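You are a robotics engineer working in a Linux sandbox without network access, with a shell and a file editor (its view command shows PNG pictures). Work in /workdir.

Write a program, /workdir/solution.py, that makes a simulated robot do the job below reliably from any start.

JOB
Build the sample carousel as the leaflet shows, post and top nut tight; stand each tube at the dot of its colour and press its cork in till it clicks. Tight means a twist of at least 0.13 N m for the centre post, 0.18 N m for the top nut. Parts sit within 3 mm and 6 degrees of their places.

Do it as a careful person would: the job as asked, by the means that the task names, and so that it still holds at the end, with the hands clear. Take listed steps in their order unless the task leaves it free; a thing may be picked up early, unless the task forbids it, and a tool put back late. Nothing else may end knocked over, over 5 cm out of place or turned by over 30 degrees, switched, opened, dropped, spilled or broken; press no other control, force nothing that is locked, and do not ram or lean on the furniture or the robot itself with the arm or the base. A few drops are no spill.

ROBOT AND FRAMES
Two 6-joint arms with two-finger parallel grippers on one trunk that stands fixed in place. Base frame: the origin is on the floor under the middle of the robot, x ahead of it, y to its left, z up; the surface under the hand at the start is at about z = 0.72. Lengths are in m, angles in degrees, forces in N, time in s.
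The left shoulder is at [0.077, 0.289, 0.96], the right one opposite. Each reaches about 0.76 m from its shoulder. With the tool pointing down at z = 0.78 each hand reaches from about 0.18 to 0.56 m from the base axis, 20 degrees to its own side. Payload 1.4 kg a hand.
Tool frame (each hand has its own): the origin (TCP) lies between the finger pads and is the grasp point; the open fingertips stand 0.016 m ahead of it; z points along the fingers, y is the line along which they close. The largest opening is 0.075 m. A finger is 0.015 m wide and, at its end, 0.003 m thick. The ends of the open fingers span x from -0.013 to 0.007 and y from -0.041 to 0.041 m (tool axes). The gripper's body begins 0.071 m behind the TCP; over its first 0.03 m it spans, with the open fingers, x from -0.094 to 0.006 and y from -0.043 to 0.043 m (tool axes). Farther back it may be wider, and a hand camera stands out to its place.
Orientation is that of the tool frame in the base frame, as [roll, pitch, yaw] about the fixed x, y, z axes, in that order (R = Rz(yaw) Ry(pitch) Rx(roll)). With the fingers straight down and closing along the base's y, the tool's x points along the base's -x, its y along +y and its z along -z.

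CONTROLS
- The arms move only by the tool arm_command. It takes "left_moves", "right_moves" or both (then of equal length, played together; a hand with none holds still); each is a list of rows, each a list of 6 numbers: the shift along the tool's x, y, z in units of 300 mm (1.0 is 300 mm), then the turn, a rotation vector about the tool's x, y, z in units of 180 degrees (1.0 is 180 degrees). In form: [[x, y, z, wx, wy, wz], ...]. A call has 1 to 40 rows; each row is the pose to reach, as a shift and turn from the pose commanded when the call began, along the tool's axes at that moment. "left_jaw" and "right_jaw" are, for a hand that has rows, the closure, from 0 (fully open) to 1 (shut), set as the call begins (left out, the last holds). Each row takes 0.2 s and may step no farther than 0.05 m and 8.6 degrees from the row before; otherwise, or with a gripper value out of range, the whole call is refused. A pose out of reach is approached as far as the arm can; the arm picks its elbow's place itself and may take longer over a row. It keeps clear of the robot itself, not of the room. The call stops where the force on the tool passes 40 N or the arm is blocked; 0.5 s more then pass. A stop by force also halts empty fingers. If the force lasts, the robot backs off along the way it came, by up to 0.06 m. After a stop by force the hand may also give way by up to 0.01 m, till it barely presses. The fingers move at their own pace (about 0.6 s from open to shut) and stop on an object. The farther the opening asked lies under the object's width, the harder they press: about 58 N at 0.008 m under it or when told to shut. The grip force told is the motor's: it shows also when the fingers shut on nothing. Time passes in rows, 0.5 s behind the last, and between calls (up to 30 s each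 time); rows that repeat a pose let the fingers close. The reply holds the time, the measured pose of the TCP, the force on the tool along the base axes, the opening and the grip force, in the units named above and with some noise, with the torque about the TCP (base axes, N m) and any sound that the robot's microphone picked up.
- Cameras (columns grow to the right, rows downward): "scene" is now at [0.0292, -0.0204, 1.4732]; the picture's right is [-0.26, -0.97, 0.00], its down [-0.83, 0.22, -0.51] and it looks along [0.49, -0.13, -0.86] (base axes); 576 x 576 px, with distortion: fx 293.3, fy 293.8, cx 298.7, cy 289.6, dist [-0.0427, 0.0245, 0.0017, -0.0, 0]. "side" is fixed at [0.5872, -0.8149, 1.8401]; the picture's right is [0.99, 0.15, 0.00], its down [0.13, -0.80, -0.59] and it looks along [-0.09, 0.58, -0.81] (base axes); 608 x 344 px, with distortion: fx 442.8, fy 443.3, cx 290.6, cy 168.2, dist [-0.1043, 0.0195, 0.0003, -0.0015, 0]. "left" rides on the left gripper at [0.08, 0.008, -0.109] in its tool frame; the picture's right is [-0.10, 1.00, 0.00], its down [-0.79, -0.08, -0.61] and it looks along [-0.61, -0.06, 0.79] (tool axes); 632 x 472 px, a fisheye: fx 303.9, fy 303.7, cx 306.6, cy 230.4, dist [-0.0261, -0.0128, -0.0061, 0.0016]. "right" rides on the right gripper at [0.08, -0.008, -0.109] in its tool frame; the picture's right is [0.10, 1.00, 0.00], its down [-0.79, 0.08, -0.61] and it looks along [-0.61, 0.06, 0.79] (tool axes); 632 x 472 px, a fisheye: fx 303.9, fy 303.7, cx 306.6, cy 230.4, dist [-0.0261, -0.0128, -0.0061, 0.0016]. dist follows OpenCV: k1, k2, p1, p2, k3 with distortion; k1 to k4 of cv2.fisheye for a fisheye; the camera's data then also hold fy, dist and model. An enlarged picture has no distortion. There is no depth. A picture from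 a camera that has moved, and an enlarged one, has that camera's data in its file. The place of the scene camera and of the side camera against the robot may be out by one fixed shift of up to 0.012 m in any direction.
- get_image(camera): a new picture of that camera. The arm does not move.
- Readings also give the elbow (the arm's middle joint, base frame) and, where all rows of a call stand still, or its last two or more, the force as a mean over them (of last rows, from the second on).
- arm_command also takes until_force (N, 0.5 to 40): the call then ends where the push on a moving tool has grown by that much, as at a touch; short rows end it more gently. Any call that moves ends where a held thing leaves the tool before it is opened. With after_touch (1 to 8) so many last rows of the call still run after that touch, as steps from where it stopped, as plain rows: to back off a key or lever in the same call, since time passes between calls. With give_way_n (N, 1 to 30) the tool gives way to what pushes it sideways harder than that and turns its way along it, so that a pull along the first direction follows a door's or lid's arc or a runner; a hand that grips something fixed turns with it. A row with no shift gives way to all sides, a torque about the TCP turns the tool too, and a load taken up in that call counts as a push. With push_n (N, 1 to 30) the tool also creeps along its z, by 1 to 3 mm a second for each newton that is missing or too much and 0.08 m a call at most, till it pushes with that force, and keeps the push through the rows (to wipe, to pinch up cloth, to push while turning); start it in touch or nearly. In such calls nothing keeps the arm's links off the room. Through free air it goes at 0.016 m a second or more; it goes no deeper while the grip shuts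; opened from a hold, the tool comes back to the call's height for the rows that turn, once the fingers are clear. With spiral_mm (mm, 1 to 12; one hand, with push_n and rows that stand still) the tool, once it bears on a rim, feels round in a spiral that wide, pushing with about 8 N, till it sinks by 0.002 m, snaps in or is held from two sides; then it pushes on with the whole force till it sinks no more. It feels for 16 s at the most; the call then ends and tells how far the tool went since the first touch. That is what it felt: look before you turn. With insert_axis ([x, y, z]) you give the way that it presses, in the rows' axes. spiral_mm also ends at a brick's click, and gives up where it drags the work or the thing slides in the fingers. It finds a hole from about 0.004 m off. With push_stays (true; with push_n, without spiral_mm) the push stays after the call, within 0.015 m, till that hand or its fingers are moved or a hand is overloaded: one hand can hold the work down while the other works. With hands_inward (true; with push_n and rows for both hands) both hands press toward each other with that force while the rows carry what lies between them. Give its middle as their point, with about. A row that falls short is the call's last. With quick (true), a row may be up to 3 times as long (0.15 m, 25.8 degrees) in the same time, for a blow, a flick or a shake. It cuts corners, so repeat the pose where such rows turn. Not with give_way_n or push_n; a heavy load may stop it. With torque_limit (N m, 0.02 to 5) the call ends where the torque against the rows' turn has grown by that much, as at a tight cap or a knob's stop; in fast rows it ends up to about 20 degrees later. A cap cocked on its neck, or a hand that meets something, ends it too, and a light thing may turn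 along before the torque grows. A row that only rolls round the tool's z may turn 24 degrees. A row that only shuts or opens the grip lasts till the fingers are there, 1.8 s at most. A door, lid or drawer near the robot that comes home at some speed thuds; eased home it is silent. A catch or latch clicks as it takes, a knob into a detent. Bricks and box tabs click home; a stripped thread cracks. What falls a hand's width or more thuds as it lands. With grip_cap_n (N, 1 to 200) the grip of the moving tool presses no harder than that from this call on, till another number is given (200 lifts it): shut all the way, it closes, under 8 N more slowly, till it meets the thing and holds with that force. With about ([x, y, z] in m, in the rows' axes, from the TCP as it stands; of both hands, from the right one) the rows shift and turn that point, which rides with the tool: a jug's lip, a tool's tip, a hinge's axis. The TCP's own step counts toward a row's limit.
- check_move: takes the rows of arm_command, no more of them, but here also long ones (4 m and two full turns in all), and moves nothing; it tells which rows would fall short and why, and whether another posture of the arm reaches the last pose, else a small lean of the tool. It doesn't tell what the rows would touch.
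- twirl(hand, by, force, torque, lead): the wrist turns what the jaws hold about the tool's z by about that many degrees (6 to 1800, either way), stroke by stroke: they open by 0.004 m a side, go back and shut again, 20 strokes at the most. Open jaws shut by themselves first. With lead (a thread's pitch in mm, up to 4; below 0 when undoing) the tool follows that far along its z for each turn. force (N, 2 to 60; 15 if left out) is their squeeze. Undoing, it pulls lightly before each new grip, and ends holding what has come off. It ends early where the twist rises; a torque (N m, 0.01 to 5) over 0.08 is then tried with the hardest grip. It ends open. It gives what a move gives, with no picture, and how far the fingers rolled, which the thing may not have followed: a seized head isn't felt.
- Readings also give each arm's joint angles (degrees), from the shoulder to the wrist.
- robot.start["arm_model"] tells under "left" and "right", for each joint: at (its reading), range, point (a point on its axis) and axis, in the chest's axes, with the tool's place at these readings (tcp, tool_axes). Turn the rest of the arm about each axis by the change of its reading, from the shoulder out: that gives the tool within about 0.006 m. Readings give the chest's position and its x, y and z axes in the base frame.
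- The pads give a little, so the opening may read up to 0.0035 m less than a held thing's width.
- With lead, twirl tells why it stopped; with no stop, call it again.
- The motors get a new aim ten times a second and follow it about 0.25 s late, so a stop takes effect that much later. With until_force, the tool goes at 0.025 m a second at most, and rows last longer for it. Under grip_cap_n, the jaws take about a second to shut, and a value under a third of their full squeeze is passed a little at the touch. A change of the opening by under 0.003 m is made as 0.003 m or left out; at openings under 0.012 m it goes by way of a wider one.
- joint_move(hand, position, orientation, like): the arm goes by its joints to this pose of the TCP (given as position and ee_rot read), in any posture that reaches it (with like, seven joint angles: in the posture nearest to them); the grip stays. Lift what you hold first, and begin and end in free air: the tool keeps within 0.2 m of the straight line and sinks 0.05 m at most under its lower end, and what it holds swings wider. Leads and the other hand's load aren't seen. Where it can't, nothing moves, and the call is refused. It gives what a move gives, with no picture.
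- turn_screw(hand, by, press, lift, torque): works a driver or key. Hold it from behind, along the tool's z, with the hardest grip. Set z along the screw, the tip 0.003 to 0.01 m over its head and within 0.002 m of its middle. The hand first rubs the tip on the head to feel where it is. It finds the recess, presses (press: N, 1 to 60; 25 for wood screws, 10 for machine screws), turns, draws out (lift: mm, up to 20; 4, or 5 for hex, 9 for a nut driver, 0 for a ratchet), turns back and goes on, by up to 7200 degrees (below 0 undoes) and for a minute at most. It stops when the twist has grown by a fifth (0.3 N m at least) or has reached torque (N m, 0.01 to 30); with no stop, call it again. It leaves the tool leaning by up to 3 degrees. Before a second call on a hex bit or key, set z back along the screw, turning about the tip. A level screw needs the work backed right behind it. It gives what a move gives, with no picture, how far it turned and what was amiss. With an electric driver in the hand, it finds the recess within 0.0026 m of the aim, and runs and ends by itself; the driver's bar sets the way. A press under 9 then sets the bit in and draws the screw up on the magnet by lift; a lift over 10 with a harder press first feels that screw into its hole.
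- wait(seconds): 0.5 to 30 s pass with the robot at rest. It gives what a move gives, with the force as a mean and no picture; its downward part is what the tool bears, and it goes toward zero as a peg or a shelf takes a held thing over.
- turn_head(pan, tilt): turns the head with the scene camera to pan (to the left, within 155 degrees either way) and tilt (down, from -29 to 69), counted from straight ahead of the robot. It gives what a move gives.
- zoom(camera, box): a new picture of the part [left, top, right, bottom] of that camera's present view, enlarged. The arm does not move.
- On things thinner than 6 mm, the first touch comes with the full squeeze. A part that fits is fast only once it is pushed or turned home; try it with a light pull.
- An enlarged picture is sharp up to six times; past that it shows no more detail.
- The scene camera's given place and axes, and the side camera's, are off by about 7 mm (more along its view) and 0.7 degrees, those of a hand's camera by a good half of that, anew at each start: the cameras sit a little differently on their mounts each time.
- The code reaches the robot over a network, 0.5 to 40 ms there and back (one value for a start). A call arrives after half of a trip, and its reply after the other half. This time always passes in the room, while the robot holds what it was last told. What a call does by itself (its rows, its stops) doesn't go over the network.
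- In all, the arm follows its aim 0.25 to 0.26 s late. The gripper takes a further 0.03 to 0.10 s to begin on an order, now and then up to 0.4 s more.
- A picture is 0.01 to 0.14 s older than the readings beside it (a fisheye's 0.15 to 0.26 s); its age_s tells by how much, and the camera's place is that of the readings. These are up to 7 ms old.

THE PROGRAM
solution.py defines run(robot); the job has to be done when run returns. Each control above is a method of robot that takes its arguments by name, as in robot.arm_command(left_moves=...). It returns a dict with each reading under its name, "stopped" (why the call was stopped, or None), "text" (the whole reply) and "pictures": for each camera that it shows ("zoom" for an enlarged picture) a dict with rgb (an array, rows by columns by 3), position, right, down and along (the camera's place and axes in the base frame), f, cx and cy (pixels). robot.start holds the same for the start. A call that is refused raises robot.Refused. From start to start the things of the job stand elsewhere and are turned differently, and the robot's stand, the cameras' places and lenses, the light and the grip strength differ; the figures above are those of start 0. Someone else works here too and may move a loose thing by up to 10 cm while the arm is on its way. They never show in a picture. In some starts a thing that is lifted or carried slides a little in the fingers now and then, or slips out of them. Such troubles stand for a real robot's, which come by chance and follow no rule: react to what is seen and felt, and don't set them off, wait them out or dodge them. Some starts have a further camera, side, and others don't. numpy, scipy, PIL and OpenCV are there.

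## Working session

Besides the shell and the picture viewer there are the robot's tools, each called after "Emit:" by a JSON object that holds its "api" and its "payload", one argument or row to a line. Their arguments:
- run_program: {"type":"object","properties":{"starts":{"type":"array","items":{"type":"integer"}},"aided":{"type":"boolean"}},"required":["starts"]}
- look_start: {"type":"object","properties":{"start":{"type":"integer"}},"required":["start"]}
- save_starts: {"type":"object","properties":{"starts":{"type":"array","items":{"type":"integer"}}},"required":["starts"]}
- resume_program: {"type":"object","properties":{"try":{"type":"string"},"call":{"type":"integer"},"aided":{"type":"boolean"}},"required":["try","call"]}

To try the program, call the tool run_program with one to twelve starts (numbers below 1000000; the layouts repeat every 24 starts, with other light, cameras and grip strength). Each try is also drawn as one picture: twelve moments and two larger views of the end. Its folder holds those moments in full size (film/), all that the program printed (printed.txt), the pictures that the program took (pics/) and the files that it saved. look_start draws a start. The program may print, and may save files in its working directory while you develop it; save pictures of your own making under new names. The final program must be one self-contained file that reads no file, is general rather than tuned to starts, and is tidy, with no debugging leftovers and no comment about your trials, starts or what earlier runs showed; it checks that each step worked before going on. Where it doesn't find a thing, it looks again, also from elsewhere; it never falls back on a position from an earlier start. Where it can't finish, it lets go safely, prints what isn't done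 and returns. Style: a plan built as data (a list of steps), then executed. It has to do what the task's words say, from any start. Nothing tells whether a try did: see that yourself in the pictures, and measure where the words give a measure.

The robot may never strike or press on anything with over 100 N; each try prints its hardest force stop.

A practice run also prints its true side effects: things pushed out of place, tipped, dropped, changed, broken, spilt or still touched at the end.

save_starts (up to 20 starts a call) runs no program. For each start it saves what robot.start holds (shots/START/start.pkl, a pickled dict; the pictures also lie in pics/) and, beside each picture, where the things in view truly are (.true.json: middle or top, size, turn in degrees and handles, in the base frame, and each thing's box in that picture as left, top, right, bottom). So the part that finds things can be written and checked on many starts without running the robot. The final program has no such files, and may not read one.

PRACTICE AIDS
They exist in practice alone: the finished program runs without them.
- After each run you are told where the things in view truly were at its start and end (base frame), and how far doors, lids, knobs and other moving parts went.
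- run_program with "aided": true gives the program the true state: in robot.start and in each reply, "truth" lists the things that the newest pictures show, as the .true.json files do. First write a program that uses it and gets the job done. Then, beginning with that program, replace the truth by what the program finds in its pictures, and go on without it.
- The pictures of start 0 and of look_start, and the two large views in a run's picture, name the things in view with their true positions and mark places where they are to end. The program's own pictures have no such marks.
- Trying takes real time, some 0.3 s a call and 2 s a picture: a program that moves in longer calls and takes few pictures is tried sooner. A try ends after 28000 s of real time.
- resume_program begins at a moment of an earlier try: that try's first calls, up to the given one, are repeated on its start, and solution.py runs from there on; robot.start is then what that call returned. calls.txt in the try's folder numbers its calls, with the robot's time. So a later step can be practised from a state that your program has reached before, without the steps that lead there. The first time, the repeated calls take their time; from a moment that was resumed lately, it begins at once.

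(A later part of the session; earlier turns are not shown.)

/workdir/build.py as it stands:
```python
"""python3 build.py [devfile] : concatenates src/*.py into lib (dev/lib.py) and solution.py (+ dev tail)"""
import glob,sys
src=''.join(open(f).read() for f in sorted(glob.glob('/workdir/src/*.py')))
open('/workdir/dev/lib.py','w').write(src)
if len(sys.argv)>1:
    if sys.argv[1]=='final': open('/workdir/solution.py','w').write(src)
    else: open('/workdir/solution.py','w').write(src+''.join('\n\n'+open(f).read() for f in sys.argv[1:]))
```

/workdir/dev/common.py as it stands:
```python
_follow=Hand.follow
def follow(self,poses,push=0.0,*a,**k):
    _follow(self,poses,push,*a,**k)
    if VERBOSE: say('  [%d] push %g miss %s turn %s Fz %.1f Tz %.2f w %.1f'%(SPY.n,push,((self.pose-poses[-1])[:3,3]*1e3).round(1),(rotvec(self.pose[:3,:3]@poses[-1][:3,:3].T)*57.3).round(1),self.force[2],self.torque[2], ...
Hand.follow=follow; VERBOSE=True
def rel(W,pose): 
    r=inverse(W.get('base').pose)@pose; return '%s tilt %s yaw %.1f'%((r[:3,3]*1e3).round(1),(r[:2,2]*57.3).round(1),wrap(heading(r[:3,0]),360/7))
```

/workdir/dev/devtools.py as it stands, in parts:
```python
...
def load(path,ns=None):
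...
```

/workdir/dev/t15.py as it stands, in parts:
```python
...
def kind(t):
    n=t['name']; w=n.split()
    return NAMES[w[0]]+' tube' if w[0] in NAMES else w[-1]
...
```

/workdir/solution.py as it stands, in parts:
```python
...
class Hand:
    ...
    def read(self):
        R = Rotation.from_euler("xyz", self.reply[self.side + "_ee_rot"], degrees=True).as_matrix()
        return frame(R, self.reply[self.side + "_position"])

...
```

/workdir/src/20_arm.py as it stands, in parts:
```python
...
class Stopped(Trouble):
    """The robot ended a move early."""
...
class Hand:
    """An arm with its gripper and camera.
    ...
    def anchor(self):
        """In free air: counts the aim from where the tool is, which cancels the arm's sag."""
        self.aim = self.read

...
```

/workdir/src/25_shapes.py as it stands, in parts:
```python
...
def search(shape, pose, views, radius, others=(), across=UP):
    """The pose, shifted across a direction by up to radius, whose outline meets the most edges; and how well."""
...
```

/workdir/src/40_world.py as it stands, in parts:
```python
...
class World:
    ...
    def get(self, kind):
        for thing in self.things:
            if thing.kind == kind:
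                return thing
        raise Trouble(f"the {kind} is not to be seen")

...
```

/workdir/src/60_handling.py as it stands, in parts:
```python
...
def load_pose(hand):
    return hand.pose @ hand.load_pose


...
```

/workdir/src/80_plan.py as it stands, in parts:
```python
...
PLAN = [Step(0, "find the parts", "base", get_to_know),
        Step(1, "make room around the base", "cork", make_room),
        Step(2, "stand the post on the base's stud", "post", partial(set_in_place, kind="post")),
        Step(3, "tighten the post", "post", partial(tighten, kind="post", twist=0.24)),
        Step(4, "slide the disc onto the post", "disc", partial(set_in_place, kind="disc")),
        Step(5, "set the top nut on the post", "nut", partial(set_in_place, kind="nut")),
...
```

```bash
cd /workdir; sed -n 56,135p runs/028_start76/dev.log | cut -c1-200; echo; sed -n 560,580p runs/028_start83/dev.log | cut -c1-200; echo; sed -n 575,600p runs/030_start97/dev.log | cut -c1-200
```

```text
  [87] moved right to [ 295 -195  930] off 2.2 mm 0.2 deg F [1. 1. 1.] w 75.1 cpu 0.0
  [88] fit POST_recog 0.60 at [ 370.7 -144.   731.3] moved [-0.3  0.8 -0.6  0.4 -0.   0. ]
 [88] pick post at [ 371 -144  731] axis [ 0.04 -1.   -0.  ]: right lean -92 az 190 mark 9
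  [90] moved right to [ 371 -184  807] off 3.2 mm 0.4 deg F [ 0. -0.  1.] w 32.8 cpu 0.1
  [91] fit POST_recog 0.70 at [ 370.2 -144.7  730.7] moved [ 0.3 -0.5  0.6 -0.2 -0.   0. ]
  [92] push 0 miss [-1.3 -1.1 -0.7] turn [0.  0.  0.2] Fz 1.5 Tz -0.01 w 32.8
  [93] push 0 miss [-1.7 -0.3 -1.1] turn [-0.1  0.3 -0.1] Fz 0.3 Tz -0.01 w 32.8
  [94] push 0 miss [1.3 1.3 0.1] turn [ 0.   0.1 -0.2] Fz 0.8 Tz 0.00 w 32.8
  [95] push 0 miss [ 0.8 -0.1 -0.9] turn [ 0.  -0.   0.2] Fz -0.7 Tz -0.04 w 32.8
  [96] closed w 21.2 g 34
  [97 arm_command] !! {'stopped': 'stopped in row 4 (right hand): the held thing left the tool; the commanded pose is now the measured one', 'stopped in row 4 (right hand)': 'the held thing left the t
== trouble: call 99, t 157, real 357, cpu 46
>> [99] trouble with 'stand the post on the base's stud': the post has slipped out of the fingers
 [99] withdraw left 0.0751
 [99] withdraw right 0.0000
  [102] push 0 miss [-0.6 -0.7 -2.2] turn [-0.1  0.3 -0. ] Fz -0.6 Tz -0.01 w 36.0
  [104] moved right to [ 219 -265  980] off 1.9 mm 0.5 deg F [1. 1. 0.] w 36.0 cpu 0.1
 [104] look_again 
  [106] moved left to [ 270  310 1000] off 1.1 mm 0.6 deg F [ 1. -0.  1.] w 75.1 cpu 0.1
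  [109] moved left to [ 360  310 1040] off 1.9 mm 0.3 deg F [ 0. -1.  0.] w 75.1 cpu 0.1
  [112] moved left to [ 420  260 1040] off 2.4 mm 0.5 deg F [-0.  0.  1.] w 75.1 cpu 0.2
  [115] moved left to [ 420  160 1050] off 2.1 mm 0.4 deg F [ 1. -0.  0.] w 75.1 cpu 0.0
  [118] moved left to [ 310  130 1000] off 2.5 mm 0.4 deg F [-1.  1. -1.] w 75.1 cpu 0.0
  [121] moved left to [231 251 981] off 1.8 mm 0.2 deg F [ 1. -1.  1.] w 75.1 cpu 0.0
  [123] moved right to [ 270 -310 1000] off 3.5 mm 0.3 deg F [-1.  1. -0.] w 75.1 cpu 0.6
  [126] moved right to [ 420 -160 1050] off 1.9 mm 0.5 deg F [-1. -0. -0.] w 75.1 cpu 0.1
  [129] moved right to [ 310 -130 1000] off 2.5 mm 0.2 deg F [1. 0. 0.] w 75.1 cpu 0.0
  [132] moved right to [414 -42 908] off 3.3 mm 0.3 deg F [-2. -2. -0.] w 75.1 cpu 0.0
  [133] fit STACK_fits 0.93 at [455.5 -19.9 720.1] moved [ 0.6 -0.2  0.1 -0.1 -0.   0.1]
  found cor 67 [224  -2], dis 67 [ 234 -213], cor 66 [474 234], cor 66 [297  98], cor 63 [435 186], cor 62 [355  73], cor 61 [298   8], cor 60 [205 -81], nut 56 [302 -83], pos 48 [ 366 -153] lying, pi
== stand base's stud: call 133, t 210, real 461, cpu 76
 [133] examine 
  [135] moved right to [ 289 -203  930] off 3.5 mm 0.5 deg F [1. 1. 0.] w 75.1 cpu 0.0
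  [136] fit POST_recog 0.60 at [ 366.5 -153.4  731.3] moved [-0.3  0.3  0.3 -0.7 -0.   0. ]
 [136] pick post at [ 367 -153  731] axis [-0.01 -1.   -0.  ]: right lean -110 az 179 mark 11
  [138] moved right to [ 366 -190  806] off 2.1 mm 0.6 deg F [ 0. -0.  0.] w 32.9 cpu 0.2
  [139] fit POST_recog 0.52 at [ 364.5 -154.2  731.2] moved [-0.3 -2.   0.8 -0.2 -0.  -0. ]
  [140] push 0 miss [-0.6 -1.1 -0.9] turn [-0.1  0.4 -0. ] Fz 1.8 Tz -0.07 w 32.9
  [141] push 0 miss [-0.4 -0.3 -0.3] turn [ 0.   0.2 -0.2] Fz 0.4 Tz -0.05 w 32.9
  [142] closed w 21.2 g 34
  [143] push 0 miss [-1.5 -1.5 -5.6] turn [0.  0.2 0. ] Fz -4.0 Tz -0.01 w 21.2
  [145] fit POST_load 0.61 at [ 361.6 -151.8  762.4] moved [ 2.8 -1.1 -5.4  0.9 10.7 -0.1]
 [145] put_down at [ 388 -138  731] axis [-0.87 -0.5   0.  ] az 190
  [147] moved right to [ 353 -155  779] off 6.1 mm 1.5 deg F [-2. -1. -1.] w 21.2 cpu 0.1
  [148] fit POST_load 0.52 at [ 392.8 -133.9  762.2] moved [ 0.7 -0.1 -0.1 -0.  -0.2 -0. ]
  [149] push 0 miss [-0.8  0.1  1.4] turn [ 0.1 -0.1 -0.1] Fz 1.3 Tz 0.00 w 21.2
  [150] push 4.5 miss [ 2.4  2.1 -3.1] turn [ 0.4 -0.6 -0.1] Fz 3.8 Tz 0.02 w 21.2
  [151] push 1 miss [2.1 1.3 0.7] turn [ 0.3 -0.7  0.1] Fz 1.2 Tz -0.03 w 21.2
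 [151] let_go 
  [153] push 0 miss [-3.3 -3.4 -3.2] turn [-1.   1.5  0.3] Fz -1.5 Tz 0.01 w 33.3
 [153] pick post at [ 390 -136  731] axis [-0.87 -0.5   0.  ]: right lean -52 az 169 mark 6
  [155] moved right to [ 351 -159  805] off 5.4 mm 0.8 deg F [-0.  1.  1.] w 33.3 cpu 0.2
  [156] fit POST_recog 0.64 at [ 385.6 -134.1  729.3] moved [ 0.9 -4.6  2.9 -1.   0.  -0. ]
  [157] push 0 miss [-0.7 -0.7  0. ] turn [-0.1 -0.  -0. ] Fz 3.1 Tz 0.03 w 33.3
  [158] push 0 miss [-1.3 -1.3 -1.3] turn [-0.2  0.2 -0.1] Fz 0.4 Tz 0.00 w 33.3
  [159] push 0 miss [-1.2 -0.  -1. ] turn [0.2 0.3 0.3] Fz 0.7 Tz -0.03 w 33.3
  [160] push 0 miss [1.1 0.6 0.1] turn [ 0.  -0.2 -0. ] Fz -0.9 Tz 0.06 w 33.3
  [161] closed w 21.1 g 38
  [162 arm_command] !! {'stopped': 'stopped in row 4 (right hand): the held thing left the tool; the commanded pose is now the measured one', 'stopped in row 4 (right hand)': 'the held thing left the 
== trouble: call 164, t 298, real 581, cpu 99
>> [164] trouble with 'stand the post on the base's stud': the post has slipped out of the fingers
 [164] withdraw left 0.0751
 [164] withdraw right 0.0000
  [167] push 0 miss [-0.7  0.1 -1.9] turn [-0.1  0.3 -0. ] Fz -1.6 Tz 0.01 w 36.0
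  [169] moved right to [ 219 -265  980] off 1.2 mm 0.4 deg F [-0.  0. -0.] w 36.0 cpu 0.0
 [169] look_again 
  [171] moved left to [ 270  220 1000] off 1.6 mm 0.3 deg F [-0.  1. -1.] w 75.1 cpu 0.0
  [174] moved left to [ 360  220 1040] off 1.4 mm 0.3 deg F [-2. -0. -1.] w 75.1 cpu 0.0
  [177] moved left to [ 420  170 1040] off 0.4 mm 0.4 deg F [-0.  0. -0.] w 75.1 cpu 0.0
  [180] moved left to [ 420   70 1050] off 0.8 mm 0.6 deg F [-1.  1. -1.] w 75.1 cpu 0.0
  [183] moved left to [ 310   40 1000] off 2.4 mm 0.5 deg F [ 1. -1.  1.] w 75.1 cpu 0.0
  [186] moved left to [231 251 981] off 1.1 mm 0.3 deg F [ 1. -0.  0.] w 75.1 cpu 0.0
  [188] moved right to [ 270 -220 1000] off 2.0 mm 0.4 deg F [-1. -1. -1.] w 75.1 cpu 0.0
  [191] moved right to [ 360 -220 1040] off 0.7 mm 0.6 deg F [-1.  0. -1.] w 75.1 cpu 0.1
  [194] moved right to [ 420 -170 1040] off 1.3 mm 0.6 deg F [-2. -0. -1.] w 75.1 cpu 0.1
  [197] moved right to [ 420  -70 1050] off 3.3 mm 0.8 deg F [1. 1. 0.] w 75.1 cpu 0.1
  [200] moved right to [ 310  -40 1000] off 2.1 mm 0.4 deg F [2. 1. 1.] w 75.1 cpu 0.0
  [203] moved right to [414 -42 909] off 3.7 mm 0.4 deg F [-1. -1.  0.] w 75.1 cpu 0.0
  [204] fit STACK_fits 0.92 at [456.7 -21.7 720.1] moved [-2.1  0.4 -0.  -0.  -0.  -0.3]
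  found cor 70 [296  98], cor 69 [434 186], dis 69 [ 234 -213], cor 68 [356  73], cor 68 [298   7], cor 66 [223  -3], cor 65 [473 234], nut 63 [301 -84], cor 61 [205 -81], pin 45 [474 137], pur 40 [53

>> [588] trouble with 'stand the blue tube at its dot': the left hand: stopped (left hand): the force on the tool passed its limit at 40 N (the readings are from after the stop); the commanded pose is
 [588] withdraw left 0.0241
 [589] set_aside 
  [590] push 0 miss [ 7.4 -4.8 33.1] turn [-2.2 -3.7  0. ] Fz -0.3 Tz 0.01 w 24.1
 [590] put_down at [486 147 720] axis [0. 0. 1.] az -20
  [591 arm_command] !! {'stopped': 'stopped in row 12 (left hand): the arm was blocked; the commanded pose is now the measured one', 'stopped in row 12 (left hand)': 'the arm was blocked; the commande
>> [591] trouble with 'stand the blue tube at its dot': the left hand: stopped in row 12 (left hand): the arm was blocked; the commanded pose is now the measured one
 [591] withdraw left 0.0241
 [592] set_aside 
  [593] push 0 miss [ -7.6   2.8 -10.1] turn [0.5 1.4 0.1] Fz -1.5 Tz -0.04 w 24.1
  [594] push 0 miss [ 0.3 -0.6  1.6] turn [-0.2 -0.  -0. ] Fz -1.0 Tz 0.02 w 24.1
 [594] put_down at [405  12 720] axis [0. 0. 1.] az -40
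  [595 arm_command] !! {'stopped': 'stopped in row 5 (left hand): the held thing left the tool; the commanded pose is now the measured one', 'stopped in row 5 (left hand)': 'the held thing left the to
>> [595] trouble with 'stand the blue tube at its dot': the left hand: stopped in row 5 (left hand): the held thing left the tool; the commanded pose is now the measured one
 [595] withdraw left 0.0070
  [598] push 0 miss [-0.9  0.9 -3.7] turn [0.2 0.4 0.1] Fz -2.0 Tz 0.00 w 35.9
  [600] moved left to [201 263 986] off 1.3 mm 0.5 deg F [ 1. -1.  0.] w 35.9 cpu 0.0
 [600] withdraw right 0.0363
 [600] look_again 
  [602] moved left to [ 270  260 1000] off 1.5 mm 0.2 deg F [-1. -0. -0.] w 75.1 cpu 0.0
  [605] moved left to [ 360  260 1040] off 1.4 mm 0.4 deg F [-1. -0. -1.] w 75.1 cpu 0.0

  [598] push 2 miss [-0.2 -0.7 -4. ] turn [-0.1 -0.  -0.1] Fz 0.5 Tz 0.05 w 24.1
 [598] work_in catch 0.0100 az 464
  [599] push 0 miss [-0.6 -0.9  0.5] turn [-0.   0.3 -0.1] Fz 0.5 Tz 0.02 w 24.1
  [600] push 2 miss [ 0.2 -2.3  2.5] turn [-0.2 -0.1 -0.1] Fz 3.0 Tz -0.04 w 24.1
  [601] push 3 miss [ 0.4 -1.4  5.2] turn [-0.3 -0.2  0.1] Fz 5.1 Tz -0.03 w 24.1
  [603] fit STACK_fits 0.73 at [488.   24.4 717.2] moved [ 0.9 -1.9 -1.8 -0.  -0.1  0.2]
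  [603] fit TUBE_on_ca 0.48 at [465.4  69.5 734. ] moved [-2.2  0.6 -0.2  0.1  1.2  0. ]
  [604] push 0 miss [-1.8  0.8 -6.9] turn [0.2 0.9 0. ] Fz -1.3 Tz 0.00 w 24.1
  [607] moved left to [460  74 904] off 2.2 mm 0.3 deg F [ 1. -1. -1.] w 24.1 cpu 0.0
  [608] fit TUBE_load 0.66 at [464.7  71.2 819.3] moved [-1.2  0.   0.  -0.   0.8 -0. ]
  [609] fit STACK_fits 0.75 at [487.7  26.3 718.7] moved [-0.9 -1.6  1.5  0.2 -0.3  1.1]
  [610] push 0 miss [-0.6 -0.5  1.6] turn [ 0.2  0.  -0.3] Fz 0.1 Tz 0.00 w 24.1
 [610] work_in catch 0.0666 az 464
  [611] push 0 miss [ 1.1 -0.9  3.3] turn [-0.4 -0.5  0. ] Fz 1.7 Tz -0.02 w 24.1
  [612] push 2 miss [-1.1 -0.2 -2.1] turn [-0.2  0.2  0.2] Fz 0.0 Tz 0.02 w 24.1
 [612] work_in catch 0.0100 az 464
  [613 arm_command] !! {'stopped': 'stopped in row 4 (left hand): the held thing left the tool; the commanded pose is now the measured one', 'stopped in row 4 (left hand)': 'the held thing left the to
== trouble: call 613, t 995, real 1591, cpu 54
>> [613] trouble with 'stand the blue tube at its dot': the left hand: stopped in row 4 (left hand): the held thing left the tool; the commanded pose is now the measured one
 [613] withdraw left 0.0088
  [616] push 0 miss [-0.9 -0.2 -3.3] turn [ 0.1  0.3 -0. ] Fz -0.8 Tz -0.02 w 36.0
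  [618] moved left to [219 255 981] off 2.7 mm 0.4 deg F [ 1. -1.  0.] w 36.0 cpu 0.0
 [618] withdraw right 0.0339
 [618] look_again 
  [620] moved left to [ 270  310 1000] off 3.7 mm 0.2 deg F [-1. -1. -1.] w 74.9 cpu 0.0
  [623] moved left to [ 360  310 1040] off 2.7 mm 0.2 deg F [-1. -0. -1.] w 74.9 cpu 0.0
```

```bash
cd /workdir; cat > dev/drops.py <<'EOF'
import re
_m=re.search(r'start(\d+)',os.getcwd()); STARTNO=int(_m.group(1)) if _m else 0
RNG=np.random.default_rng(STARTNO); DROP=dict(at=None,n={})
CHANCE={'post':(.8,2),'tube':(.35,3),'nut':(.4,1),'disc':(.25,1),'cork':(.25,2)}
if STARTNO>=1000:
    _grasp=grasp
    def grasp(W,t,hold,seen):
        _grasp(W,t,hold,seen); k=t.kind.split()[-1]; p,most=CHANCE[k]
        DROP['at']=int(RNG.integers(2,42)) if RNG.random()<p and DROP['n'].get(k,0)<most else None
    _play=Hand.play
    def play(self,aims,opening=None,**o):
        if self.load is None or DROP['at'] is None or opening is not None or self.load.placed: return _play(self,aims,opening,**o)
        if DROP['at']>=len(aims): DROP['at']-=len(aims); return _play(self,aims,opening,**o)
        i,DROP['at']=DROP['at'],None; k=self.load.kind.split()[-1]; DROP['n'][k]=DROP['n'].get(k,0)+1
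        if i: _play(self,aims[:i])
        say('## [%d] DROP %s at %s axis %s'%(SPY.n,self.load.kind,mm(load_pose(self)[:3,3]),load_pose(self)[:3,2].round(2)))
        _play(self,(aims[i:]+aims[-1:]*2)[:2],self.opening+.0045); _play(self,[self.aim]*2,0); self.anchor()
        raise Stopped('the held thing left the tool')
    Hand.play=play
    if STARTNO%2==0: PLAN=[s for s in PLAN if s.stage<8]
EOF
sleep 200; cat /tmp/t22a.txt /tmp/t22b.txt | cut -c1-330
```

```text
100 pos r-110:8~l-40:9>r24:18 [r8 200] dis r-16:14 nut r8:18 [r8 200] pur r56:10>r16:13 pin l40:13 yel l48:15>l40:12 blu r56:10>r24:14 gre r56:9>r16:15 red l68:11>r16:15 ora l68:11>r24:12 l40:11 r32:12 r16:14 r40:12 r24:14 r24:14 l32:12 behind -45 26s
101 pos r-40:10>l16:16 [l24 160] dis r24:14 nut l16:15 [l24 140] pin l16:15 yel l32:13 pur l32:13 blu l32:13 gre l40:12 red l60:12>l32:10 ora l72:7>l40:13 l32:13 l32:12 r32:12 l24:14 l24:14 l16:14 l16:13 behind -45 16s
102 pos r-44:9>r24:18 [r32 140] dis r24:17 nut r24:18 [r40 140] pur r68:10>r40:11 yel l40:13 pin r24:14 ora l40:6 red l72:10>r24:14 gre l32:13 blu l40:12 r40:12 l32:13 r40:12 r24:14 r24:14 r24:14 r24:13 behind 0 13s
103 pos r-44:9>r24:18 [l24 160] dis r16:16 nut r16:15 [l24 140] yel l24:14 pur l40:12 pin l16:15 ora l40:10 red l32:13 blu l24:14 gre l32:13 l32:13 l32:13 l16:14 r16:14 r16:15 r24:14 l24:14 behind 0 11s
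104 pos r-92:8~l-52:8>l16:18 [r8 200] dis r-8:13 nut l16:17 [r8 200] pin l16:15 pur l32:13 yel l24:14 blu l32:13 gre l32:13 red l40:12 ora l56:12>r32:10 l24:14 l32:13 r40:12 l16:14 r16:14 r16:14 l24:14 behind -45 30s
105 pos r-52:4>r8:18 [r8 200] dis r-16:15 nut r0:15 [r8 200] pur r48:10>r16:13 yel r32:13 pin l40:13 blu r40:7 gre l40:12 red r48:10>r16:15 ora l64:11>r16:12 r16:14 r16:12 r16:14 r40:12 r16:14 r16:15 r16:13 behind -45 26s
106 pos r110:8~r60:7>r8:18 [r8 200] dis r8:16 nut r8:18 [r8 200] ora l32:12 pur l32:11 yel r16:15 pin l16:15 red l32:13 gre l32:13 blu l32:13 l24:10 l16:14 l32:13 r16:14 r16:14 r16:14 l24:14 behind 0 47s
107 pos r-68:6~r-52:7>r8:18 [r8 200] dis r8:17 nut r8:18 [r8 200] yel l24:14 pur l32:13 pin l16:15 ora l32:12 gre l24:14 blu l24:14 red l32:13 r32:13 r8:8 l32:13 r16:14 r32:13 r32:13 l40:13 behind 0 39s
108 pos l-52:7>l24:16 [r8 200] dis r-8:13 nut r16:18 [r8 200] pur l40:12 yel l24:14 pin l32:14 blu l40:12 gre l68:10>r16:15 ora l68:10>r32:10 red l68:10>r16:15 l32:13 l40:12 l24:14 r40:12 r16:14 r16:14 l24:14 behind -45 24s
112 pos r-52:9>r16:18 [r8 200] dis r8:14 nut r16:18 [r8 200] pin l32:13 yel l32:14 pur l40:12 blu l40:12 gre l72:10>r16:15 red l72:10>r16:15 ora l72:10>r32:10 l32:13 l40:12 l24:14 r40:12 r16:14 r16:14 l24:14 behind -45 19s
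113 pos r-44:10>r24:18 [r32 140] dis r24:17 nut r24:18 [r40 140] yel l40:13 pin r32:13 pur l40:14>r40:11 red l24:18>r40:12 gre l32:13 ora l40:6 blu l40:12 r40:13 l32:13 r40:12 r24:14 r24:14 r16:14 r24:13 behind 0 12s
114 pos r-44:9>r16:16 [l24 160] dis r16:16 nut r16:15 [l24 140] pur l40:12 yel l24:14 pin l16:15 ora l32:13 red l32:13 gre l24:14 blu l24:14 l32:13 r32:13 r16:14 l16:14 r16:15 l24:14 r24:14 behind 0 11s
115 pos r24:18 [r32 140] dis r24:17 nut r24:18 [r40 140] yel r24:14 ora l40:6 pin l32:13 pur l64:12>r32:11 red l40:2 gre l32:13 blu l40:12 l40:11 l32:13 r40:12 r24:14 r24:14 r16:14 r16:13 behind 0 10s
116 pos r110:11~l-52:8>l16:18 [l16 160] dis r-24:11 nut l16:17 [l24 160] pin l16:15 blu l32:13 yel l32:13 gre l40:13 ora l40:10 red l56:12>r16:15 pur l52:13>r40:10 l32:13 l24:13 r40:12 l16:14 r16:14 l16:14 r24:14 behind -45 33s
117 pos r-92:9~l-40:9>r8:18 [r8 200] dis r-8:14 nut r24:18 [r8 200] yel l40:12 pur l60:12>r16:13 pin l40:13 blu r40:10 gre l64:11>l32:14 red l60:13>l40:9 ora l68:11>r24:11 r32:13 r24:12 r16:14 r40:12 r16:14 r16:14 r16:13 behind -45 24s
118 pos r16:16 [r8 200] dis r8:15 nut r8:18 [r8 200] pur r48:10>r16:13 blu r40:2 pin l40:13 yel l40:12 red l68:10>r16:15 gre l64:9>r16:15 ora l72:9>r24:11 r40:12 r24:12 r24:13 r40:12 r16:14 r16:14 r16:13 behind -45 19s
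119 pos r84:10~l-52:9>r16:18 [r8 200] dis r8:13 nut r16:15 [r16 170] pin l24:14 yel l24:14 pur l40:12 blu l40:12 gre l40:11 red l72:10>r16:15 ora l72:10>r32:10 l32:13 l40:12 l24:14 r40:12 r16:14 r16:14 l24:14 behind -45 37s
120 pos l-40:10>r24:18 [r40 140] dis r24:17 nut r24:17 [r40 140] yel l32:13 pur l40:10 pin l24:14 ora l40:8 red l40:6 gre l24:14 blu l32:13 l40:12 r40:12 l32:13 r32:13 l24:14 r16:14 l32:13 behind 0 13s
121 pos r-52:8>r24:18 [r32 140] dis r24:17 nut r32:17 [r40 140] pin r24:14 pur r52:14>r40:11 yel l40:13 ora l40:6 red l72:9>r24:14 gre l32:13 blu l40:12 r40:13 l32:13 r40:12 r24:14 r24:14 r24:14 r24:13 behind 0 22s
122 pos r-52:10>r24:18 [r32 140] dis r24:17 nut r24:18 [r40 140] pur r72:10>r40:11 yel l40:13 pin r32:13 ora l40:6 red l72:10>r24:14 gre l32:13 blu l40:12 r40:12 l32:13 r40:12 r24:14 r24:14 r16:14 r16:13 behind 0 16s
```

```bash
cd /workdir; cp -r src src_bak11; python3 build.py dev/harness.py dev/common.py dev/full.py dev/drops.py; python3 -c "import ast;ast.parse(open('solution.py').read())"
```

```text
(no output)
```

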